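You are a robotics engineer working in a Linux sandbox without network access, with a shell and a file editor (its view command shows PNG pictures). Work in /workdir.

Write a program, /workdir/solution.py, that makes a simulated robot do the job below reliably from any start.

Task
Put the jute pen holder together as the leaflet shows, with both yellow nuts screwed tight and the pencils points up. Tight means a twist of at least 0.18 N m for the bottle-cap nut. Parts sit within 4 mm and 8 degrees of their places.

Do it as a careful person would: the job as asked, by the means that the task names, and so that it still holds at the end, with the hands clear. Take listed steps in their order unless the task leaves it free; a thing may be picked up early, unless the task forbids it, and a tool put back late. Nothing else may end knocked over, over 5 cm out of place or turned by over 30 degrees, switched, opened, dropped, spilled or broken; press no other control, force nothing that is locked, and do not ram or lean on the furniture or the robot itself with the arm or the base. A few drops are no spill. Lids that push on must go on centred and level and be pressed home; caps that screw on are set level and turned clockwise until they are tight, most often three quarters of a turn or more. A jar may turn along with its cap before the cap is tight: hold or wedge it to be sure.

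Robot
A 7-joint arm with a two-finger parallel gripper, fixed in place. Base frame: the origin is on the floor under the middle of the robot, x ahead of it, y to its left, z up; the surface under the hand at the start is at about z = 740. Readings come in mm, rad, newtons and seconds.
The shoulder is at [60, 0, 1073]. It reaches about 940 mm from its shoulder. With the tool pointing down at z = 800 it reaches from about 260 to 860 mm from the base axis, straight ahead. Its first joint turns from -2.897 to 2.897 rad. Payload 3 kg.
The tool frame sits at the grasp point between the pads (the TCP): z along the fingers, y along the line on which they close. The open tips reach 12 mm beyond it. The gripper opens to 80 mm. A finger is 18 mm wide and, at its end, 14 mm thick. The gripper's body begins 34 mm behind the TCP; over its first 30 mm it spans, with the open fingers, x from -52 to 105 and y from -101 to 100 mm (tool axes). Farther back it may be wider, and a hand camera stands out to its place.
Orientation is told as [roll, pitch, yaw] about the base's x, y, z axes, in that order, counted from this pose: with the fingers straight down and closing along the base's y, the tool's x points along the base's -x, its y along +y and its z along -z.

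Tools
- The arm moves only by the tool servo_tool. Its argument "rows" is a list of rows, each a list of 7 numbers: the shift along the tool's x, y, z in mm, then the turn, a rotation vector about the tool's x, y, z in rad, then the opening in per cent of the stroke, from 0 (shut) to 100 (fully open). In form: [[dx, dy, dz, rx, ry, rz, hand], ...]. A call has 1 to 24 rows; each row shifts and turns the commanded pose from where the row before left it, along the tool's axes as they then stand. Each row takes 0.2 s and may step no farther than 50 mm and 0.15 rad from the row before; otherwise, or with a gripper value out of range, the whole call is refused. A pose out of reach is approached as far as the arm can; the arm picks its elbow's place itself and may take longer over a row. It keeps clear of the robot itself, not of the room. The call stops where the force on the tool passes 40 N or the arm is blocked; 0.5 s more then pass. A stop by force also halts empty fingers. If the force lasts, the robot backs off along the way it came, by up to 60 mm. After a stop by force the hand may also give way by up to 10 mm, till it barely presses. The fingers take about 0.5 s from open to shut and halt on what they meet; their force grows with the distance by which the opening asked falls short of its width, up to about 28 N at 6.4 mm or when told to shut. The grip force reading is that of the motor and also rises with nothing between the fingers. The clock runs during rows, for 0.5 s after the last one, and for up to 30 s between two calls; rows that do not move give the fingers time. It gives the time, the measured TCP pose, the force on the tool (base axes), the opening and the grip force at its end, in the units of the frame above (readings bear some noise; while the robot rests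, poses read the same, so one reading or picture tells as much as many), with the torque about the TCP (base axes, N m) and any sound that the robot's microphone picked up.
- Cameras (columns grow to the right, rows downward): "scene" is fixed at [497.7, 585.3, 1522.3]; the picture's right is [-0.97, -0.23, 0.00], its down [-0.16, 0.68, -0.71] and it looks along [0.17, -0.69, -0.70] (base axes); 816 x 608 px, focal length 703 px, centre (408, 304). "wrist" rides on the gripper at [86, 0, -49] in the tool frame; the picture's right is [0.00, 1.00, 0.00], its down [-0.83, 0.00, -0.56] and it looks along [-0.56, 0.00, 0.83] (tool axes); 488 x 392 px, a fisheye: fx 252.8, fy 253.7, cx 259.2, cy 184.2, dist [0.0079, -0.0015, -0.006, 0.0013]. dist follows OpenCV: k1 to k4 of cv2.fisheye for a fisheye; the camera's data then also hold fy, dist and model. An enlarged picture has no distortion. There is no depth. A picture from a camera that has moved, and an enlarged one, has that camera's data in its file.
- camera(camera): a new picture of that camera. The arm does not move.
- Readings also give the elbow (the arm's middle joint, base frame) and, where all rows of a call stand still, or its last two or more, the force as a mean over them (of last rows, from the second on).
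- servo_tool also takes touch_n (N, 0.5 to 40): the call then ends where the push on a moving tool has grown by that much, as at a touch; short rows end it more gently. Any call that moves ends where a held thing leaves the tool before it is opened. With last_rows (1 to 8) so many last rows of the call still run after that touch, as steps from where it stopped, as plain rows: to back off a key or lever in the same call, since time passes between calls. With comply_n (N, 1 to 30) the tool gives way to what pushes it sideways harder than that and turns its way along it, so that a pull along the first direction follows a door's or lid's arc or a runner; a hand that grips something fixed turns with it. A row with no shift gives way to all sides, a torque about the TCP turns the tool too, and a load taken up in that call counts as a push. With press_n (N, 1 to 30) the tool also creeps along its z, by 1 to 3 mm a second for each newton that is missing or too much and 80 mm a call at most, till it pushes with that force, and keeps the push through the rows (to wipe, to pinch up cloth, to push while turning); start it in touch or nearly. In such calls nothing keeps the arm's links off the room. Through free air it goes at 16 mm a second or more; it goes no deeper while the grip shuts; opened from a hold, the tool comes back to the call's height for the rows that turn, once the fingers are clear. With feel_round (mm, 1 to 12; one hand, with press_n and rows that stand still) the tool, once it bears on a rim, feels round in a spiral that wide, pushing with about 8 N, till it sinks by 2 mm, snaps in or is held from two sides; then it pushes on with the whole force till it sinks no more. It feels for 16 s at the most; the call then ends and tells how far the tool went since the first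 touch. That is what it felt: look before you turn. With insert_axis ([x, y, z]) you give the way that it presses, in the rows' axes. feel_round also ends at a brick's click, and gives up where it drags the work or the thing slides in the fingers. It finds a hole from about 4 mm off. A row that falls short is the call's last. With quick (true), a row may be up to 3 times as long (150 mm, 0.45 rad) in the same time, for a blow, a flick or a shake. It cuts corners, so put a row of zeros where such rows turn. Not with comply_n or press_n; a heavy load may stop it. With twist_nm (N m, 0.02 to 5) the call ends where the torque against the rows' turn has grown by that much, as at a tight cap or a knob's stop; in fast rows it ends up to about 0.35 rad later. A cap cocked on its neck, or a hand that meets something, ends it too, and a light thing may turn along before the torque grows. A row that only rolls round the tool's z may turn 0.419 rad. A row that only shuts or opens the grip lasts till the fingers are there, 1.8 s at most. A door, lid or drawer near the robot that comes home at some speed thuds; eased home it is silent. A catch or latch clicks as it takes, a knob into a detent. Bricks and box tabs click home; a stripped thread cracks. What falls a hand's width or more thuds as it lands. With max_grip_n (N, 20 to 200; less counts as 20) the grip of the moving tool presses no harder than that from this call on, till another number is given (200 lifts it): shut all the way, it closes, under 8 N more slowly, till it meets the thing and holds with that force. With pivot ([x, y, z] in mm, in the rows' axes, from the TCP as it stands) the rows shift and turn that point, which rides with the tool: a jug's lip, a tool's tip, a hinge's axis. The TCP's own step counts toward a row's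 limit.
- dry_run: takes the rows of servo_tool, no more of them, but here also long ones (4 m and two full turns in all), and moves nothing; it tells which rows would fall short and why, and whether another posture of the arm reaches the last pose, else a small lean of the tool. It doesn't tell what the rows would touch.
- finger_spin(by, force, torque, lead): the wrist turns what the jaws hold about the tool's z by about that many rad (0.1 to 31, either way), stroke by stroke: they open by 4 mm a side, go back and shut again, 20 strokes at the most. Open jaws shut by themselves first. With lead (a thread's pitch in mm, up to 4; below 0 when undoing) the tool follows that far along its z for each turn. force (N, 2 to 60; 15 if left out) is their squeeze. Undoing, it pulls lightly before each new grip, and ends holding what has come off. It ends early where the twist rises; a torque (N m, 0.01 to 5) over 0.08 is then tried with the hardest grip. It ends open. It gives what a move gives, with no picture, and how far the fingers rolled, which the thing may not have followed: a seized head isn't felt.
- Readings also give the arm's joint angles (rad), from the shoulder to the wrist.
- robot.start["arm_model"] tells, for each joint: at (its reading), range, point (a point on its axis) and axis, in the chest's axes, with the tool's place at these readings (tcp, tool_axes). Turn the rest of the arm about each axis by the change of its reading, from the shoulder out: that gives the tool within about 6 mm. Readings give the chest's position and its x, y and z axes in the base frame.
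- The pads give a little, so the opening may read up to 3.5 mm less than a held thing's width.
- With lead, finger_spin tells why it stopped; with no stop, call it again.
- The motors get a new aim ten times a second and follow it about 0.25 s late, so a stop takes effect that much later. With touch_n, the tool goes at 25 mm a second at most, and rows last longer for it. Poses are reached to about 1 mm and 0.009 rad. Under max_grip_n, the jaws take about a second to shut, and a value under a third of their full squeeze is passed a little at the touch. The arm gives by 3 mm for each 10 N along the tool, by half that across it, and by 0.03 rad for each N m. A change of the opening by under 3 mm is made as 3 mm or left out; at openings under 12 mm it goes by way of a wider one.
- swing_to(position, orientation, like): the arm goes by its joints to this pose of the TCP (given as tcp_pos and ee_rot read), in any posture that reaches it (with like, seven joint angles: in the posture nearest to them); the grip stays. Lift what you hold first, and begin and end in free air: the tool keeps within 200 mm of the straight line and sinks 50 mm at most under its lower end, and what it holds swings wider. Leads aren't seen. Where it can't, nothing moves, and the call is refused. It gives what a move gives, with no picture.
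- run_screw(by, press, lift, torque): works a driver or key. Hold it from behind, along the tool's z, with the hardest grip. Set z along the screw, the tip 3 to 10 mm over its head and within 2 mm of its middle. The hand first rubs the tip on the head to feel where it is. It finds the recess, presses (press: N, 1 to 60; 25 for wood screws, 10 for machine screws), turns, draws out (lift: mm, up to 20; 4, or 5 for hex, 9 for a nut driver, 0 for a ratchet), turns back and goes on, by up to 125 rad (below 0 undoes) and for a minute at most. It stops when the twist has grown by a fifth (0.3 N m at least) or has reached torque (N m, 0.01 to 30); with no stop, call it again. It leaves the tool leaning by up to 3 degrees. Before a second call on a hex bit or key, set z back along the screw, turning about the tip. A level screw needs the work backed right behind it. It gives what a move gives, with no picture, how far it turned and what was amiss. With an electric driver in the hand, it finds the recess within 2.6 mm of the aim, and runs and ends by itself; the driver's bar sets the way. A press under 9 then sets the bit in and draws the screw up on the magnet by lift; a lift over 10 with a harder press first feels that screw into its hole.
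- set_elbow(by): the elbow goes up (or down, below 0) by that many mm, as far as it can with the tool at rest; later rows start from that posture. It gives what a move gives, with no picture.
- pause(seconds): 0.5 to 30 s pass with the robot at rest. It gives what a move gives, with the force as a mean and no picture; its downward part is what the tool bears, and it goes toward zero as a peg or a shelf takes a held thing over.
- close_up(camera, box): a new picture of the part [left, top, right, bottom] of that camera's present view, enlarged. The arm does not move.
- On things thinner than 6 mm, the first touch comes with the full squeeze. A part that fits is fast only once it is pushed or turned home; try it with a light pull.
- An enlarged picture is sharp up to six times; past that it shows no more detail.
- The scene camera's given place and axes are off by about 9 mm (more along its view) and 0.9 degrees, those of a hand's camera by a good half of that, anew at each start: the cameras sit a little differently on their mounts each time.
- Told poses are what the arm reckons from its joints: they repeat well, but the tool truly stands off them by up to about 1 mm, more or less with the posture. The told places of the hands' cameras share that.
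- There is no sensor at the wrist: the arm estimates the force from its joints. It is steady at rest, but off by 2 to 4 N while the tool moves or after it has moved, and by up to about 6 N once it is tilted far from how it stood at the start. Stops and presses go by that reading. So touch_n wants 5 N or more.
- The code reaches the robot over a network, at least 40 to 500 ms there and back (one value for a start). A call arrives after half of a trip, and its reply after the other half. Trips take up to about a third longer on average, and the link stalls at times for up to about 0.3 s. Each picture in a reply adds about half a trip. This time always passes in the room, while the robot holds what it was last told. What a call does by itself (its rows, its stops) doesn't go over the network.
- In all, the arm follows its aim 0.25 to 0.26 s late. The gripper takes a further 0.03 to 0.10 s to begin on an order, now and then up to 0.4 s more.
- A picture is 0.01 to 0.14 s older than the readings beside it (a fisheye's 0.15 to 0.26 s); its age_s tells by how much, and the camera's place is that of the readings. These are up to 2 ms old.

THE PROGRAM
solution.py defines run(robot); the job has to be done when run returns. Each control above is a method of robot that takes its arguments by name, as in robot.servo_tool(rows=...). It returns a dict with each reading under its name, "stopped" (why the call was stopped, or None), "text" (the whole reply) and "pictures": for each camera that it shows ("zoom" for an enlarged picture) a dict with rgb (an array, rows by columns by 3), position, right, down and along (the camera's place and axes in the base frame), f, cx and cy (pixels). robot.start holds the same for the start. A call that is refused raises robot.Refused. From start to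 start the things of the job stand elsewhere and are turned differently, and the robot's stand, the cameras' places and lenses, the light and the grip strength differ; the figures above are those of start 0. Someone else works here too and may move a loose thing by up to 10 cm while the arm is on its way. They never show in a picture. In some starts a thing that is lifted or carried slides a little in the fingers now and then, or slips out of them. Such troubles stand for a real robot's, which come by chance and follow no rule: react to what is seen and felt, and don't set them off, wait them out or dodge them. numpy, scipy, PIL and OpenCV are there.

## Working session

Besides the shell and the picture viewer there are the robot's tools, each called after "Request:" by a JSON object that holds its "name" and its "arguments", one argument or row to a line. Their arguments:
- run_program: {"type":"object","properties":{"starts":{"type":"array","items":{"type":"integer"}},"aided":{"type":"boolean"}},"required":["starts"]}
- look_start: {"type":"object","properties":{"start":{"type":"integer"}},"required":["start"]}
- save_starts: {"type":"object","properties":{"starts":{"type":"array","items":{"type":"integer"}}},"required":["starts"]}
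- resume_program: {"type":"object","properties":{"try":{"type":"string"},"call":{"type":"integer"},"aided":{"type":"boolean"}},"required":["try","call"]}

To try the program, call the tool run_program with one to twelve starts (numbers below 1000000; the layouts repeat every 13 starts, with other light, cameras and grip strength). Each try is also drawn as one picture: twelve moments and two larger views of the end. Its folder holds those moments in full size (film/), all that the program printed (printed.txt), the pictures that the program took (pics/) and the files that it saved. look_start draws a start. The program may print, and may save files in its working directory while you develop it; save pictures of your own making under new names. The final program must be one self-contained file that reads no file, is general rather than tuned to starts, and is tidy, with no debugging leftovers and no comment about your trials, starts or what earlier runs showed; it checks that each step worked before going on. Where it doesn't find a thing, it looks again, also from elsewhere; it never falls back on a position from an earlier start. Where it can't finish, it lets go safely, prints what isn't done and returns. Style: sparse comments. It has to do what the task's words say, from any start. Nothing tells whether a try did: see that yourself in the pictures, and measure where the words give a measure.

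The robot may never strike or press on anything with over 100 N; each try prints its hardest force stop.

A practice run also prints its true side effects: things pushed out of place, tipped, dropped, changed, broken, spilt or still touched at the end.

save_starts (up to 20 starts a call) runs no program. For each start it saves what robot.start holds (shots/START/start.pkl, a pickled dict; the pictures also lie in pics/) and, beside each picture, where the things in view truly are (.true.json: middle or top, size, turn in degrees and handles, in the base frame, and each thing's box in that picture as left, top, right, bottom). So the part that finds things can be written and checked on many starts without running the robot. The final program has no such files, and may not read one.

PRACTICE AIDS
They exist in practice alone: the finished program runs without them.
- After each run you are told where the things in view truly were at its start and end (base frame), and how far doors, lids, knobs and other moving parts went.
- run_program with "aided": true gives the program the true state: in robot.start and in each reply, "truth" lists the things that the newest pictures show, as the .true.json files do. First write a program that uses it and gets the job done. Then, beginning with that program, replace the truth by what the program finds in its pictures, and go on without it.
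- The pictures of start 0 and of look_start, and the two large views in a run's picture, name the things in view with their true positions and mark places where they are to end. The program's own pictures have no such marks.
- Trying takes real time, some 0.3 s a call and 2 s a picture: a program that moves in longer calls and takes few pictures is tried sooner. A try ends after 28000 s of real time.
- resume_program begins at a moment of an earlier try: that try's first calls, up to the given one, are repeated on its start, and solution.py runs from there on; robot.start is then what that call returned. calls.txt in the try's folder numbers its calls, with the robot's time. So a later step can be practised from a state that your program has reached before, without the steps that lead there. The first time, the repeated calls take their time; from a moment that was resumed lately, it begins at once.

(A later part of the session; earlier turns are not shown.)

```bash
cd /workdir && cat src/a_core.py src/b_view.py src/c_solid.py
```

```text
"""Assembles the jute pen holder: cans, reels, yoke, nuts, bangles, dividers, pencils."""
import functools
import itertools

import cv2
import numpy as np
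from scipy import ndimage
from scipy.spatial import cKDTree
from scipy.spatial.transform import Rotation

EX, EY, EZ = np.eye(3)
DOWN = np.diag([-1.0, 1.0, -1.0])
DEG = np.pi / 180


class Setback(Exception):
    """Something went wrong that another attempt may put right."""


# ---------------------------------------------------------------- geometry

def unit(v):
    v = np.asarray(v, float)
    return v / np.maximum(np.linalg.norm(v, axis=-1, keepdims=True), 1e-12)


def wrap(angle):
    return (angle + np.pi) % (2 * np.pi) - np.pi


def rot(vector):
    x, y, z = vector
    angle = (x * x + y * y + z * z) ** 0.5
    if angle < 1e-12:
        return np.eye(3)
    k = np.array([[0, -z, y], [z, 0, -x], [-y, x, 0]]) / angle
    return np.eye(3) + np.sin(angle) * k + (1 - np.cos(angle)) * (k @ k)


def rotvec(matrix):
    return Rotation.from_matrix(matrix).as_rotvec()


def angle_between(a, b):
    return np.linalg.norm(rotvec(a.R.T @ b.R))


class Pose:
    def __init__(self, p=(0, 0, 0), R=None):
        self.p = np.array(p, float)
        self.R = np.eye(3) if R is None else np.array(R, float)

    def __mul__(self, other):
        return Pose(self.p + self.R @ other.p, self.R @ other.R)

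    def __call__(self, points):
        return np.asarray(points, float) @ self.R.T + self.p

    def inv(self):
        return Pose(-self.R.T @ self.p, self.R.T)

    def moved(self, shift):
        return Pose(self.p + shift, self.R)

    def up(self, height):
        return self.moved(EZ * height)

    def turned(self, angle, about):
        turn = rot(EZ * angle)
        return Pose(about + turn @ (self.p - about), turn @ self.R)

    def nudged(self, d):
        return self * Pose(d[:3], rot(d[3:6]))

    @property
    def yaw(self):
        return np.arctan2(self.R[1, 0], self.R[0, 0])

    @property
    def lean(self):
        return np.arccos(np.clip(abs(self.R[2, 2]), 0, 1))


def flat(x, y, z, yaw=0.0):
    return Pose((x, y, z), rot(EZ * yaw))


def tool_axes(yaw, tilt=0.0, roll=0.0):
    """Fingers down; a positive tilt lowers the camera's side."""
    return rot(EZ * yaw) @ rot(-EY * tilt) @ rot(EX * roll) @ DOWN


def reading_pose(reading):
    return Pose(reading["tcp_pos"], Rotation.from_euler("xyz", reading["ee_rot"]).as_matrix() @ DOWN)


# ---------------------------------------------------------------- kinematics

ARM_STRETCHED, ARM_FOLDED, ARM_RADIUS, WRIST_OFFSET, WRIST_LENGTH = 719, 235, 62, 88, 207


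class Kinematics:
    def __init__(self, start):
        model = start["arm_model"]
        chest = Pose(start["chest position"], np.array(start["chest axes"]).T)
        self.at = np.array(model["at"])
        self.range = np.array(model["range"])
        self.range[3, 0] = 0.45
        self.points = chest(model["point"])
        self.axes = unit(np.array(model["axis"]) @ chest.R.T)
        self.tool = reading_pose(start)
        self.shoulder = self.points[0]

    def forward(self, q):
        """The tool's pose and each joint's point and axis."""
        R, t = np.eye(3), np.zeros(3)
        points, axes = np.empty((7, 3)), np.empty((7, 3))
        for i in range(7):
            points[i], axes[i] = R @ self.points[i] + t, R @ self.axes[i]
            turn = rot(self.axes[i] * (q[i] - self.at[i]))
            t = t + R @ (self.points[i] - turn @ self.points[i])
            R = R @ turn
        return Pose(t, R) * self.tool, points, axes

    def solve(self, goal, q, margin=0.04, steps=40):
        """Joint angles near q that reach the goal, or None."""
        q = np.array(q, float)
        low, high = self.range[:, 0] + margin, self.range[:, 1] - margin
        for _ in range(steps):
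            pose, points, axes = self.forward(q)
            error = np.r_[(goal.p - pose.p) / 300, rotvec(goal.R @ pose.R.T)]
            if np.abs(error).max() < 1e-3:
                return q
            jacobian = np.vstack([np.cross(axes, pose.p - points).T / 300, axes.T])
            free = np.ones(7, bool)
            for _ in range(3):
                part = jacobian * free
                step = part.T @ np.linalg.solve(part @ part.T + 1e-3 * np.eye(6), error)
                stuck = ((q <= low) & (step < 0)) | ((q >= high) & (step > 0))
                if not stuck.any():
                    break
                free &= ~stuck
            q = np.clip(q + step * min(1, 0.4 / max(np.abs(step).max(), 1e-9)), low, high)
        return None

    def azimuth(self, point):
        return np.arctan2(point[1] - self.shoulder[1], point[0] - self.shoulder[0])

    def slack(self, goal):
        """How much farther (mm) the arm could stretch or fold at this pose."""
        x, y, z = goal.inv()(self.shoulder)
        length = np.hypot(np.hypot(x, y) - WRIST_OFFSET, z + WRIST_LENGTH)
        return min(ARM_STRETCHED - length, length - ARM_FOLDED)

    def posture(self, goal):
        """Joint angles with the elbow up that reach the goal, or None."""
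        if self.slack(goal) < 0:
            return None
        azimuth = self.azimuth(goal((0, 0, -WRIST_LENGTH)))
        roll = wrap(azimuth - np.arctan2(-goal.R[0, 1], goal.R[1, 1]) + 0.78) - 0.78
        return self.solve(goal, [azimuth, 0, 0, 2.1, 0, 1.0, np.clip(roll, -3.5, 1.95)])

    def strain(self, q):
        """Grows as a joint nears its limit or the wrist straightens."""
        room = np.minimum(q - self.range[:, 0], self.range[:, 1] - q)
        return 8 * np.maximum(0, 0.25 - np.delete(room, 3)).sum() + 4 * max(0, 0.35 - abs(q[5]))

    def limbs(self, q):
        """Middles of balls that cover elbow, forearm and wrist."""
        tool, points, axes = self.forward(q)
        elbow, wrist = points[3], points[5]
        return np.vstack([np.linspace(elbow, wrist, 5), elbow + np.outer(SIDES, 60 * axes[3]),
                          np.linspace((elbow + wrist) / 2 + 50 * axes[5], wrist + 72 * axes[5], 3),
                          tool([(0, 0, -200), (0, 0, -250)])])


# ---------------------------------------------------------------- pictures

class View:
    """A picture, the camera's told pose and, for the wrist camera, the tool's pose."""

    def __init__(self, picture, mount=None, width=None):
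        self.rgb = np.asarray(picture["rgb"])[..., :3].astype(np.float32)
        u, _, vt = np.linalg.svd(np.array([picture["right"], picture["down"], picture["along"]]).T)
        self.told = Pose(picture["position"], u @ vt)
        self.camera = self.told
        self.tool = self.told * mount.inv() if mount else None
        self.width = width
        self.f = np.array([picture["f"], picture.get("fy", picture["f"])])
        self.centre = np.array([picture["cx"], picture["cy"]])
        self.dist = picture.get("dist") if picture.get("model") == "fisheye" else None

    def pixels(self, local):
        """Pixel coordinates of points given in the camera's axes."""
        if self.dist is None:
            xy = local[..., :2] / np.maximum(local[..., 2:], 1e-3)
        else:
            r = np.maximum(np.linalg.norm(local[..., :2], axis=-1, keepdims=True), 1e-9)
            t = np.arctan2(r, local[..., 2:])
            xy = local[..., :2] / r * t * np.polyval([*self.dist[::-1], 1], t * t)
        return xy * self.f + self.centre - 0.5

    def project(self, points, camera=None):
        camera = camera or self.camera
        return self.pixels((np.asarray(points, float) - camera.p) @ camera.R)

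    def rays(self, uv):
        """Directions of pixels in the camera's axes."""
        xy = (uv + 0.5 - self.centre) / self.f
        if self.dist is None:
            return unit(np.column_stack([xy, np.ones(len(xy))]))
        r = np.maximum(np.linalg.norm(xy, axis=1), 1e-9)
        t = np.linspace(0, 1.5, 200)
        t = np.interp(r, t * np.polyval([*self.dist[::-1], 1], t * t), t)
        return np.column_stack([xy / r[:, None] * np.sin(t)[:, None], np.cos(t)])

    def render(self, things):
        """Depth and paint of these things at every third pixel."""
        h, w = self.rgb.shape[:2]
        uv = np.mgrid[1:h:3, 1:w:3][::-1]
        rays = self.rays(uv.reshape(2, -1).T)
        depth, paint, _ = cast(things, self.camera.p, rays @ self.camera.R.T)
        return np.where(rays[:, 2] > 0.5, depth, 0).reshape(uv.shape[1:]), paint.reshape(uv.shape[1:])

    def uncovered(self, things, spare=1):
        """Which pixels show none of these things."""
        free = ndimage.minimum_filter(np.isinf(self.render(things)[0]), 2 * spare + 1)
        return cv2.resize(free.astype(np.uint8), self.rgb.shape[1::-1], interpolation=cv2.INTER_NEAREST) > 0

    def inside(self, uv, border=1):
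        h, w = self.rgb.shape[:2]
        u, v = uv[..., 0], uv[..., 1]
        return (u >= border) & (v >= border) & (u <= w - 1 - border) & (v <= h - 1 - border)

    def sample(self, uv, image=None):
        image = self.rgb if image is None else image
        grid = np.clip(uv, -1e4, 1e4).astype(np.float32).reshape(-1, uv.shape[-2], 2)
        out = cv2.remap(image, grid, None, cv2.INTER_LINEAR, borderMode=cv2.BORDER_REPLICATE)
        return out.reshape(uv.shape[:-1] + image.shape[2:])


# ---------------------------------------------------------------- solids

class Solid:
    """A box or an upright cylinder of one paint, perhaps with holes."""

    def __init__(self, round_, pose, half, paint, holes=()):
        self.round, self.pose, self.half = round_, pose, np.array(half, float)
        self.paint, self.holes = paint, holes

    def squashed(self, factor):
        return Solid(self.round, self.pose, self.half * (1, factor, 1), self.paint,
                     [hole.squashed(factor) for hole in self.holes])

    def span(self, origin, rays):
        """Where rays enter and leave it."""
        o, d = (origin - self.pose.p) @ self.pose.R, rays @ self.pose.R
        d = np.where(np.abs(d) < 1e-9, 1e-9, d)
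        a, b = (-self.half - o) / d, (self.half - o) / d
        enter, leave = np.minimum(a, b).max(1), np.maximum(a, b).min(1)
        if self.round:
            o, d = o[:2] / self.half[:2], d[:, :2] / self.half[:2]
            dd = (d ** 2).sum(1)
            middle = -(d @ o) / dd
            square = middle ** 2 - (o @ o - 1) / dd
            root = np.sqrt(np.maximum(square, 0))
            enter = np.where(square > 0, np.maximum(enter, middle - root), np.inf)
            leave = np.minimum(leave, middle + root)
        return enter, leave

    def hit(self, origin, rays):
        """Depth and paint of what rays meet first."""
        enter, leave = self.span(origin, rays)
        paint = np.full(len(rays), self.paint, "U8")
        for hole in self.holes:
            a, b = hole.span(origin, rays)
            through = (a <= enter + 1e-3) & (b > enter)
            enter = np.where(through, b + 1e-3, enter)
            paint[through] = hole.paint
        return np.where((enter < leave) & (enter > 0), enter, np.inf), paint

    def edges(self, eye, step):
        """Points and tangents along its rims and outlines."""
        lines = []
        points, tangents = [], []
        if self.round:
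            a, b, h = self.half
            angles = np.linspace(0, 2 * np.pi, max(16, int(2 * np.pi * a / step)), endpoint=False)
            c, s = np.cos(angles), np.sin(angles)
            for z in (-h, h):
                points.append(np.column_stack([a * c, b * s, np.full(len(c), z)]))
                tangents.append(unit(np.column_stack([-a * s, b * c, 0 * c])))
            e = (eye - self.pose.p) @ self.pose.R / self.half
            away = np.hypot(e[0], e[1])
            if away > 1:
                for side in (-1, 1):
                    angle = np.arctan2(e[1], e[0]) + side * np.arccos(1 / away)
                    lines.append((np.array([a * np.cos(angle), b * np.sin(angle), 0]), 2))
        else:
            for axis in range(3):
                for signs in itertools.product((-1, 1), repeat=2):
                    lines.append((np.insert(signs, axis, 0) * self.half, axis))
        for middle, axis in lines:
            n = max(1, int(2 * self.half[axis] / step))
            along = ((np.arange(n) + 0.5) / n * 2 - 1) * self.half[axis]
            points.append(middle + np.outer(along, np.eye(3)[axis]))
            tangents.append(np.tile(np.eye(3)[axis], (n, 1)))
        return self.pose(np.vstack(points)), np.vstack(tangents) @ self.pose.R.T

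    def cloud(self):
        step = 3 if self.half.max() < 140 else 10
        x, y, z = (np.linspace(-h, h, int(2 * h / step) + 2) for h in self.half)
        if self.round:
            r = self.half[0]
            turns = np.linspace(0, 2 * np.pi, int(2 * np.pi * r / step) + 6, endpoint=False)
            polar = [(r, h) for h in z] + [(a, h) for a in np.arange(r - step, 0, -step) for h in z[[0, -1]]]
            points = np.vstack([np.column_stack([a * np.cos(turns), a * np.sin(turns), h + 0 * turns])
                                for a, h in polar])
        else:
            faces = (x[[0, -1]], y, z), (x, y[[0, -1]], z), (x, y, z[[0, -1]])
            points = np.vstack([np.stack(np.meshgrid(*face), -1).reshape(-1, 3) for face in faces])
        points = self.pose(points)
        return points[self.distance(points) < 0.1]

    def distance(self, points):
        q = np.abs((points - self.pose.p) @ self.pose.R)
        if self.round:
            q = np.stack([np.hypot(q[..., 0], q[..., 1]), q[..., 2]], -1) - self.half[1:]
        else:
            q = q - self.half
        distance = np.linalg.norm(np.maximum(q, 0), axis=-1) + np.minimum(q.max(-1), 0)
        for hole in self.holes:
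            if hole.half[0] > 15:
                q = (points - hole.pose.p) @ hole.pose.R
                distance = np.maximum(distance, hole.half[0] - np.hypot(q[..., 0], q[..., 1]))
        return distance


def box(xs, ys, zs, paint="", holes=()):
    limits = np.array([xs, ys, zs], float)
    return Solid(False, Pose(limits.mean(1)), np.abs(limits[:, 1] - limits[:, 0]) / 2, paint, holes)


def disc(radius, zs, paint="", at=(0, 0), holes=()):
    return Solid(True, Pose((*at, np.mean(zs))), (radius, radius, (zs[1] - zs[0]) / 2), paint, holes)


def tube(outer, inner, zs, paint, at=(0, 0), lining=None):
    return disc(outer, zs, paint, at, [disc(inner, zs, lining or paint, at)])


class Thing:
    def __init__(self, kind, solids, pose):
        self.kind, self.solids, self.pose = kind, solids, pose

    def points(self):
        return self.pose(np.vstack([solid.cloud for solid in self.solids]))

    def at(self, pose):
        return Thing(self.kind, self.solids, pose)

    def distance(self, points):
        local = self.pose.inv()(points)
        return np.min([solid.distance(local) for solid in self.solids], 0)


def cast(things, eye, rays):
    """Depth, paint and owner of what each ray meets first."""
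    depth = np.full(len(rays), np.inf)
    paint = np.full(len(rays), "", "U8")
    owner = np.full(len(rays), -1)
    for i, thing in enumerate(things):
        origin, local = thing.pose.inv()(eye), rays @ thing.pose.R
        for solid in thing.solids:
            d, p = solid.hit(origin, local)
            nearer = d < depth
            depth[nearer], paint[nearer], owner[nearer] = d[nearer], p[nearer], i
    return depth, paint, owner
```

```bash
cd /workdir && cat src/k_job.py
```

```text
# ---------------------------------------------------------------- the leaflet's steps

class Step:
    """A part, its seat on the base, and the heights at which it must pass something on its way down."""

    def __init__(self, kind, seat, gates=(), play=1.3, host=None, drop=0, screw=False, cost=0):
        self.kind, self.seat, self.gates = kind, seat, gates
        self.play, self.host, self.drop, self.screw, self.cost = play, host, drop, screw, cost
        self.turned = self.detours = 0

    def __str__(self):
        return ("tighten the " if self.screw else "fit the ") + self.kind


def leaflet():
    tall, short = SLAB + TALL, SLAB + SHORT
    yoke, cross = SLAB + REEL, short + EARS - DIVIDER
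    cans = {"tall can": (-CAN_X, tall), "short can": (CAN_X, short)}
    steps = [Step(kind, flat(cans[kind][0], ROW, SLAB), [(COLLAR_TOP, "base")]) for kind in ("short can", "tall can")]
    steps += [Step("reel", flat(s * STUD_X, ROW, SLAB), [(STUD_TOP, "base")], 1.0) for s in SIDES]
    steps += [Step("yoke", flat(0, ROW, yoke), [(tall, "tall can"), (short, "short can"), (STUD_TOP, "base")], 1.1)]
    for s in SIDES[::-1]:
        steps += [Step("nut", flat(s * STUD_X, ROW, yoke + YOKE + THREAD), [(STUD_TOP, "base")], 1.1),
                  Step("nut", flat(s * STUD_X, ROW, yoke + YOKE), screw=True)]
    for paint, host, layer in (("red", "tall can", 0), ("green", "short can", 0),
                               ("green", "tall can", 1), ("red", "short can", 1)):
        (u, top), height = cans[host], yoke + YOKE + layer * BANGLE
        steps.append(Step(paint + " bangle", flat(u, ROW, height), [(top, host)], 1.3, host, top - height - 14))
    steps.append(Step("orange divider", flat(CAN_X, ROW, cross), [(short, "short can")], 1.3, "short can", 10))
    steps.append(Step("blue divider", flat(CAN_X, ROW, cross, np.pi / 2),
                      [(cross + DIVIDER, "orange divider"), (cross + DIVIDER / 2, "orange divider")],
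                      0.8, "short can", 10))
    return steps + [Step(paint + " pencil", flat(i * HOLE_X, HOLE_Y, SLAB + 2), [(BLOCK_TOP, "base")], 1.0)
                    for i, paint in ((-1, "red"), (0, "yellow"), (1, "blue"))]


THREAD, PITCH = 3.0, 1.0
TIGHT, JAMMED = 0.27, 1.3
SQUEEZE = 14
# sideways tries at a gate, in units of the play: towards the camera and across
NUDGES = ((0, 0), (1, 0), (-1, 0), (2, 0), (-2, 0), (0, 1), (0, -1), (3, 0), (-3, 0))


class Job:
    def __init__(self, robot):
        self.arm = Arm(robot)
        self.eyes = Eyes(self.arm)
        self.world = World(740.0)
        self.mover = Mover(self.arm, self.eyes, self.world)
        self.scout = Scout(self.arm, self.eyes, self.mover, self.world)
        self.left = leaflet()
        self.surveyed = False
        self.grasp = None   # how the held part was taken
        self.chances = 0    # tries left with this grip
        self.astray = None  # a part whose place is in doubt

    def targets(self, thing, steps):
        return [Target(self.arm.kin, self.world, thing, step) for step in steps]

    def stopovers(self, thing, *attitudes):
        """Where a part can be left to get a better grip on it: upright if possible, else lying, else as given."""
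        world, kind = self.world, thing.kind
        spot, sky, to_base = world.free_spot(thing, self.arm.kin.shoulder), world.skyline(thing), world.base.pose.inv()
        found = [Step(kind, to_base * self.scout.frame.up(16))] if kind == "yoke" else []
        steady = [rest.R for rest, _ in rests(kind)[:1 if kind.endswith(("yoke", "pencil")) else 2]]
        for rank, attitude in enumerate(steady + list(attitudes)):
            alike = len(grasps(kind)[1]) > 2 and attitude[2, 2] > 0.999
            for yaw in ROUND[::36 if alike else 5]:
                turn = rot(EZ * yaw) @ attitude
                points = part(kind, Pose(R=turn)).points()
                place = spot - (*points[:, :2].mean(0), points[:, 2].min() - 0.5)
                if kind != "yoke" or sky.headroom(points + place) > 0:
                    found.append(Step(kind, to_base * Pose(place, turn), drop=12, cost=12 * rank + 8 * (kind == "yoke")))
        return found

    # ------------------------------------------------------------ taking

    def plan(self, thing, *steps, rough=False):
        return plan_move(self.arm.kin, self.world, thing, self.targets(thing, steps), rough)

    def plan_aside(self, thing):
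        return self.plan(thing, *self.stopovers(thing))

    def blockers(self, thing):
        """The loose parts that keep the hand from a part, the likeliest first."""
        world = self.world
        loose, world.loose = world.loose, [thing]
        plan = self.plan(thing) or self.plan(thing, rough=True)
        world.loose = loose
        room = {other: clearance(HAND + fingers(plan[1].opening), plan[1].pose, other.points())
                for other in loose if plan and other is not thing}
        return sorted((other for other in room if room[other] < 5), key=room.get)

    def choose(self, things, step):
        """A part with a grasp and a stance to take it in, and whether it can go straight to its seat."""
        things = sorted(things, key=lambda thing: np.linalg.norm(thing.pose.p - self.arm.kin.shoulder))
        awkward = []
        for thing in things:
            plan = self.plan(thing, step)
            if plan and (sum(p.cost for p in plan) < 11 or step.detours or step.kind.endswith(("yoke", "pencil"))):
                return thing, *plan, True
            awkward += [(thing, *plan, True)] if plan else []
        for thing in things:
            plan = self.plan_aside(thing) or (not awkward and self.plan(thing, rough=True))
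            if plan:
                return thing, *plan, False
        if awkward:
            return awkward[0]
        for other in self.blockers(things[0]):
            plan = self.plan_aside(other)
            if plan:
                return other, *plan, False
        self.doubt(things[0])
        raise Setback(f"the {step.kind} cannot be gripped where it is")

    def doubt(self, thing):
        self.world.loose.remove(thing)
        self.astray = thing

    def hover(self, thing, stance, sure):
        """Goes over a part and looks at it. Gives the pose to grip it in, or None if it is not there."""
        tips = stance.pose([(x, y * stance.opening / 2, 12) for x in (-9, 9) for y in SIDES])[:, 2].min()
        rise = way_out(stance.pose) * (thing.points()[:, 2].max() + 32 - tips)
        self.mover.travel(stance.pose.moved(rise), stance.joints, stance.opening)
        seen, share = self.scout.recognise(thing, [self.eyes.zoom(thing.points()[::20], 22)], 10)
        if share < sure:
            return None
        before, thing.pose = thing.pose, seen.pose
        return thing.pose * before.inv() * stance.pose

    def descend(self, pose):
        arm, out = self.arm, way_out(pose)
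        self.mover.go(pose.moved(out * ((arm.pose.p - pose.p) @ out - 18)), step=9, rest=1)
        arm.feel(pose, 4, 8, 2)
        if np.linalg.norm(arm.pose.p - pose.p) > 3.5:
            self.world.mishaps.append(pose)
            raise Setback("the hand met something on its way down")

    def close_on(self, width, **limit):
        arm, opening = self.arm, self.arm.opening
        arm.grip(width - SQUEEZE, **limit)
        if not arm.holds() or arm.width > width + 4:
            arm.grip(opening)
            raise Setback("the grip missed")

    def withdraw(self, height):
        start = self.arm.pose
        self.mover.go(start.moved(way_out(start) * 20), step=7, rest=0, free=False)
        self.mover.go(start.moved(way_out(start) * height), step=15)

    def sideways(self, thing, tool):
        """The shift that brings a gripped part out from under whatever overhangs it."""
        own = thing.points()
        hard = self.world.obstacles(thing.pose.p, thing)[0]
        top = own[:, 2].max()
        above, beside = cKDTree(hard[hard[:, 2] > top + 1, :2]), hard[hard[:, 2] < top + 2]
        if top > self.world.table + 16 or above.query(own[:, :2])[0].min() > 3:
            return np.zeros(3)
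        ways = [rot(EZ * angle) @ EX for angle in ROUND]
        for distance in range(3, 100, 3):
            ways = [way for way in ways if thing.distance(beside - way * distance).min() > 1.5
                    and clearance(HAND + fingers(self.arm.width), tool.moved(way * distance), hard) > 1.5]
            for way in ways:
                if above.query((own + way * distance)[:, :2])[0].min() > 5:
                    return way * distance
        return np.zeros(3)

    def take(self, thing, grasp, pose):
        arm, height = self.arm, (self.arm.pose.p - pose.p) @ way_out(pose)
        self.descend(pose)
        off = pose.inv()(arm.pose.p) * (1, 0, 1)
        self.close_on(grasp.width)
        shift = self.sideways(thing, pose)
        self.world.loose.remove(thing)
        self.grasp, self.mover.held = grasp, thing.at(Pose(-off) * grasp.pose.inv())
        if shift.any():
            self.mover.go(arm.pose.up(1), pose.moved(shift + EZ), step=5)
        self.withdraw(height)

    def fetch(self, step):
        things = [thing for thing in self.world.loose if thing.kind == step.kind]
        if not things:
            return self.scout.search(step.kind, self.scout.frame((0, -150, 0)))
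        thing, grasp, stance, direct = self.choose(things, step)
        pose = self.hover(thing, stance, self.scout.sure)
        if pose is None:
            self.doubt(thing)
        elif np.linalg.norm(pose.p - stance.pose.p) < 4 and angle_between(pose, stance.pose) < 0.06:
            self.chances = 3 if direct else 0
            self.take(thing, grasp, pose)

    # ------------------------------------------------------------ fitting

    def in_hand(self):
        return self.mover.held.at(self.arm.pose * self.mover.held.pose)

    def look_in_hand(self, view, others):
        """Measures how the part sits between the fingers; it may have slid."""
        held, across, up = self.mover.held, view.tool.R[:, 1], way_out(view.tool)
        thing = held.at(view.tool * held.pose)
        pads = Pose(view.tool(EZ * PAD), np.column_stack([np.cross(across, up), across, up]))
        if held.kind.endswith("can"):
            thing.solids = [solid.squashed(min(1, (view.width + 0.3) / 50)) for solid in held.solids]
        if held.kind == "yoke":
            seen, share = match(thing, [view], pads, (2, 0.4, 2, 0.015, 0.05, 0.015), others,
                                grid(6, i0=(9, 1), i2=(9, 1), i4=(0.18, 0.02)), step=1.0)
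        else:
            # One camera tells little of depth, so a part is taken to have sunk straight down unless more shows.
            seen, share = match(thing, [view], pads, (0.05, 0.4, 3, 0.01, 0.002, 0.01), others,
                                grid(6, i2=(12, 0.5)), (1.5, 1.0, 0.8), 1.0)
        for turn in (0, 0.35, -0.35, 0.7, -0.7):
            if share < (0.45 if turn else 0.85):
                guess = thing.at(pads * Pose(R=rot(EY * turn)) * pads.inv() * thing.pose)
                other, better = match(guess, [view], pads, (5, 0.6, 5, 0.03, 0.1, 0.03), others,
                                      grid(6, i0=(14, 1.4), i2=(14, 1.4), i4=(0.18, 0.02)), step=1.0)
                if better > share + 0.12:
                    seen, share = other, better
        if share > 0.2:
            held.pose = view.tool.inv() * seen.pose
        elif self.chances >= 0:
            raise Setback(f"the {held.kind} does not sit in the hand as it should")

    def look_at_load(self, focus, margin):
        """A close-up of the held part and of these points."""
        points = self.in_hand().points()
        points = points[points[:, 2] < max(self.arm.pose.p[2] + 12, points[:, 2].min() + 10)][::20]
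        view = self.eyes.zoom(np.vstack([points, focus]), margin)
        self.look_in_hand(view, self.world.around(np.reshape(focus, (-1, 3)).mean(0)))
        return view

    def sight(self, step, gate):
        """Looks at the part and at what it has to pass; gives the latter's offset from its place."""
        world, (height, name) = self.world, gate
        mate, focus = world.mounted(name), world.base.pose((*step.seat.p[:2], height))
        view = self.look_at_load(focus, 22)
        turn = 0.03 if name.endswith("divider") else 0.002
        seen, share = match(mate, [view], Pose(focus), (1.0, 1.0, 0.6, turn / 2, turn / 2, turn),
                            [self.in_hand(), *world.around(focus, mate)],
                            grid(6, i0=(3.5, 0.5), i1=(3.5, 0.5)), (1.5, 1.0, 0.8), 1.0)
        return ((seen.pose * mate.pose.inv())(focus) - focus) * (1, 1, 0) * (share > 0.25)

    def tool_at(self, step, stance, height, offset=(0, 0, 0)):
        """The tool's pose that holds the part over its seat with its foot at that height above the table."""
        seat = (self.world.base.pose * step.seat).up(height - step.seat.p[2]).moved(offset)
        return seat * Pose(R=rot(EZ * stance.spin)) * self.mover.held.pose.inv()

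    def foot(self):
        return self.in_hand().pose.p[2] - self.world.table

    def check_hold(self, step, stance):
        """The stance was chosen for a certain hold; it may leave no room once the part has slid."""
        moved = self.mover.held.pose * self.grasp.pose
        shift, turn = np.linalg.norm(moved.p), np.linalg.norm(rotvec(moved.R))
        now = Stance(self.tool_at(step, stance, step.seat.p[2] + stance.lift + 2), stance.spin, 0)
        if turn > 0.16 or ((shift > 3 or turn > 0.04) and not self.targets(self.in_hand(), [step])[0].admits(now, self.grasp.width)):
            raise Setback(f"the {self.mover.held.kind} has slid in the fingers")

    def pass_gate(self, step, stance, gate, depth):
        """Brings the part through a gate; gives the offset at which it went."""
        mover, height = self.mover, gate[0]
        toward = unit((self.arm.pose(EYE) - self.in_hand().pose.p) * (1, 1, 0))
        for along, across in NUDGES:
            offset = self.sight(step, gate) + step.play * (along * toward + across * np.cross(EZ, toward))
            self.check_hold(step, stance)
            for gap in (6, 3):
                if self.foot() > height + gap + 1 or gap == 3:
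                    mover.go(self.tool_at(step, stance, height + gap, offset), step=6)
            before = mover.held.pose
            mover.feel(self.tool_at(step, stance, depth, offset), 1.5, 6)
            if self.foot() < height - 3.2:
                self.look_at_load(self.in_hand().pose.p, 15)
                if self.foot() < height - 3.2 and angle_between(before, mover.held.pose) < 0.035:
                    return offset
            mover.go(self.arm.pose.up(max(2, height + 9 - self.foot())), step=5)
        raise Setback(f"the {step.kind} does not pass the {gate[1]}")

    def lower(self, step, stance):
        """Brings the part from above into its seat, or as near to it as the hand can follow."""
        mover, offset, end = self.mover, np.zeros(3), step.seat.p[2] + stance.lift
        for gate in step.gates:
            if self.foot() > gate[0] + 20:
                mover.go(self.tool_at(step, stance, gate[0] + (15 if gate is step.gates[0] else 8), offset), step=6)
            offset = self.pass_gate(step, stance, gate, max(gate[0] - 7, end + 1))
        if not step.gates:
            mover.go(self.tool_at(step, stance, end + 25), step=6)
        for _ in range(4):
            if self.foot() > end + 9:
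                mover.feel(self.arm.pose.up(end + 4 - self.foot()), 4, 8, 0)
            mover.feel(self.arm.pose.up(end - (stance.lift == 0) - self.foot()), 1.5, 6)
            if self.foot() < end + (3.5 if step.gates else 6):
                return
        if self.chances > 1 and step.gates:
            raise Setback(f"the {step.kind} sticks on its way down")

    def place(self, step, stance):
        """Takes the held part to a seat and lets it go there."""
        arm, mover, world = self.arm, self.mover, self.world
        entry = step.gates[0][0] if step.gates else step.seat.p[2] + stance.lift
        mover.travel(self.tool_at(step, stance, entry + 42), stance.joints)
        view = self.look_at_load(world.base.points()[::200] if step.gates else self.in_hand().pose.p, 10)
        if step.gates and not self.scout.locate_base(view, 8, self.in_hand()):
            self.scout.find_base()
            raise Setback("the base was not where it had been")
        self.check_hold(step, stance)
        self.lower(step, stance)
        top, mover.held = self.in_hand().points()[:, 2].max(), None
        thing = part(step.kind, world.base.pose * step.seat * Pose(R=rot(EZ * stance.spin)))
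        arm.grip(max(stance.opening, 13))
        return thing, max(top + 35 - arm.pose.p[2], 45)

    def deliver(self, step):
        """Takes the held part to its seat or, when this grip is spent, to a stopover."""
        self.chances -= 1
        if self.chances < 0:
            self.look_at_load(self.in_hand().pose.p, 15)
        thing, self.grasp.pose = self.in_hand(), self.mover.held.pose.inv()
        stance = self.chances >= 0 and plan_put(self.targets(thing, [step]), self.grasp)
        stance = stance or plan_put(self.targets(thing, self.stopovers(thing, thing.pose.R)), self.grasp)
        if not stance:
            self.chances = 1
            raise Setback(f"there is no way to put the {thing.kind} down")
        thing, height = self.place(stance.step, stance)
        step.detours += 1
        if stance.step is step or np.sin(2 * thing.pose.lean) > 0.02:
            self.astray = thing
        else:
            self.world.loose.append(thing)
        self.withdraw(height)

    def inspect(self, thing):
        """Looks at a seat; gives the part as seen in or above it, or None."""
        centre = middle(thing)
        view = self.eyes.zoom(np.vstack([thing.points()[::20], centre + EZ * 20]), 15)
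        others = self.world.around(centre, thing)
        seen, share = match(thing, [view], Pose(centre), (1.2, 1.2, 6, 0.04, 0.04, 0.04), others,
                            grid(6, i0=(2, 1), i1=(2, 1), i2=(8, 0.7)), step=1.0)
        return seen if share > (0.45 if thing.solids[0].paint in CLOSE_TO_WOOD else 0.27) else None

    def trace(self, step):
        """Finds out what has become of a part that is out of the hand; tells whether it is in its seat."""
        thing, near = part(step.kind, self.world.base.pose * step.seat), middle(self.astray)
        if self.astray.kind == step.kind and np.linalg.norm((near - middle(thing))[:2]) < 50:
            for turn in (None, 0, 70):
                if turn is not None:
                    self.scout.face(thing, turn)
                seen = self.inspect(thing)
                if seen and np.linalg.norm(middle(seen) - middle(thing)) < 4 and angle_between(seen.pose, thing.pose) < 0.12:
                    self.world.fitted.append(thing)
                    self.astray = None
                    return True
            if seen:
                self.world.loose.append(seen)
                self.astray = None
                return False
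        self.scout.search(self.astray.kind, near)
        self.astray = None
        return False

    # ------------------------------------------------------------ screwing

    def stroke(self, home, stance, axis, testing):
        """Grips the nut, turns it and lets go. A testing stroke begins slowly and tells whether the nut is tight."""
        arm = self.arm

        def arc(end, step, press=0):
            start = angle_between(home, arm.aim)
            angles = np.linspace(start, end, int(abs(end - start) / step) + 2)[1:]
            return [home.turned(-angle, axis).up(-press) for angle in angles]

        if angle_between(home, arm.pose) > 0.05:
            self.mover.go(*arc(0, 0.145), turn=0.149, rest=1)
        if np.linalg.norm((arm.pose.p - home.p)[:2]) > 0.9:
            self.mover.go(home, rest=1)
        self.close_on(30, max_grip_n=30)
        tight = testing and not arm.move(*arc(0.3, 0.03), rest=0, free=False, twist_nm=TIGHT)
        # The hand springs back after a stop, so it always goes on clockwise, with the pads slipping if need be.
        self.mover.go(*arc(0.55 if tight else stance.stroke, 0.06 if tight else 0.145, press=1),
                      turn=0.149, rest=0, free=False, twist_nm=JAMMED)
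        arm.grip(stance.opening, max_grip_n=200)
        return tight

    def tighten(self, step):
        """Turns the last nut down its stud till it has stood up to the test twist twice running."""
        nut, seat = self.world.fitted[-1], self.world.base.pose * step.seat
        stance = plan_strokes(self.arm.kin, self.world, nut, seat)
        if not stance:
            raise Setback("there is no room to turn the nut")
        stance.pose = nut.pose * seat.inv() * stance.pose
        home = self.hover(nut, stance, 0.35)
        if home is None:
            self.scout.find_base()
            raise Setback("the nut is not to be seen on its stud")
        self.descend(home)
        full, passed = THREAD / PITCH * 2 * np.pi, 0
        while passed < 2:
            if step.turned > 2 * full:
                step.turned = 1.5 * full
                raise Setback("the nut does not come tight")
            passed = passed + 1 if self.stroke(home, stance, nut.pose.p, step.turned > 0.85 * full) else 0
            sunk = PITCH * np.clip(full - step.turned, 0, stance.stroke) / (2 * np.pi)
            step.turned, home, nut.pose = step.turned + stance.stroke, home.up(-sunk), nut.pose.up(-sunk)
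        self.withdraw(50)
        nut.pose = seat
        seen = self.inspect(nut)
        if not seen or seen.pose.p[2] > seat.p[2] + 2.2:
            raise Setback("the nut is not down on the yoke")
        return True

    # ------------------------------------------------------------ the whole job

    def do(self, step):
        """One attempt at a step; tells whether it is done."""
        if not self.surveyed:
            self.scout.survey()
            self.surveyed = True
        if step.screw:
            return self.tighten(step)
        if not self.mover.held and not self.astray:
            self.fetch(step)
        if self.mover.held:
            self.deliver(step)
        return bool(self.astray) and self.trace(step)

    def recover(self):
        """Gets the hand clear after a setback, and notes a part that it has lost."""
        arm, mover = self.arm, self.mover
        if mover.held and not arm.gripping:
            self.astray, mover.held = self.in_hand(), None
            arm.grip(self.grasp.width + 8)
        elif arm.gripping and not mover.held:
            arm.grip(arm.width + 8)
        points = arm.pose(mover.outline())
        rise = np.clip(25 - self.world.skyline().headroom(points), 0, 130)
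        if rise > 1:
            arm.move(arm.pose.moved(way_out(arm.pose) * rise), step=5, touch_n=12)

    def assemble(self):
        while self.left:
            for attempt in range(20):
                self.scout.sure = 0.58 - 0.008 * attempt
                try:
                    if self.do(self.left[0]):
                        break
                except (Setback, ValueError, self.arm.robot.Refused) as setback:
                    print(f"Trying to {self.left[0]}: {setback}.")
                    self.recover()
            else:
                return
            self.left.pop(0)
            self.world.mishaps.clear()

    def stand_back(self):
        """Puts down whatever is still in the hand, and lifts the hand clear."""
        arm = self.arm
        try:
            if self.mover.held:
                self.chances = 0
                self.deliver(self.left[0])
        except (Setback, ValueError, arm.robot.Refused):
            arm.move(arm.pose.up(self.world.table - arm.pose.p[2]), step=5, touch_n=6)
            arm.grip(self.grasp.width + 14)
        arm.move(arm.pose.up(60), step=5, touch_n=12)


def run(robot):
    job = Job(robot)
    job.assemble()
    job.stand_back()
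    print("Not done: " + ", ".join(map(str, job.left)) + "." if job.left else "The pen holder is assembled.")
```

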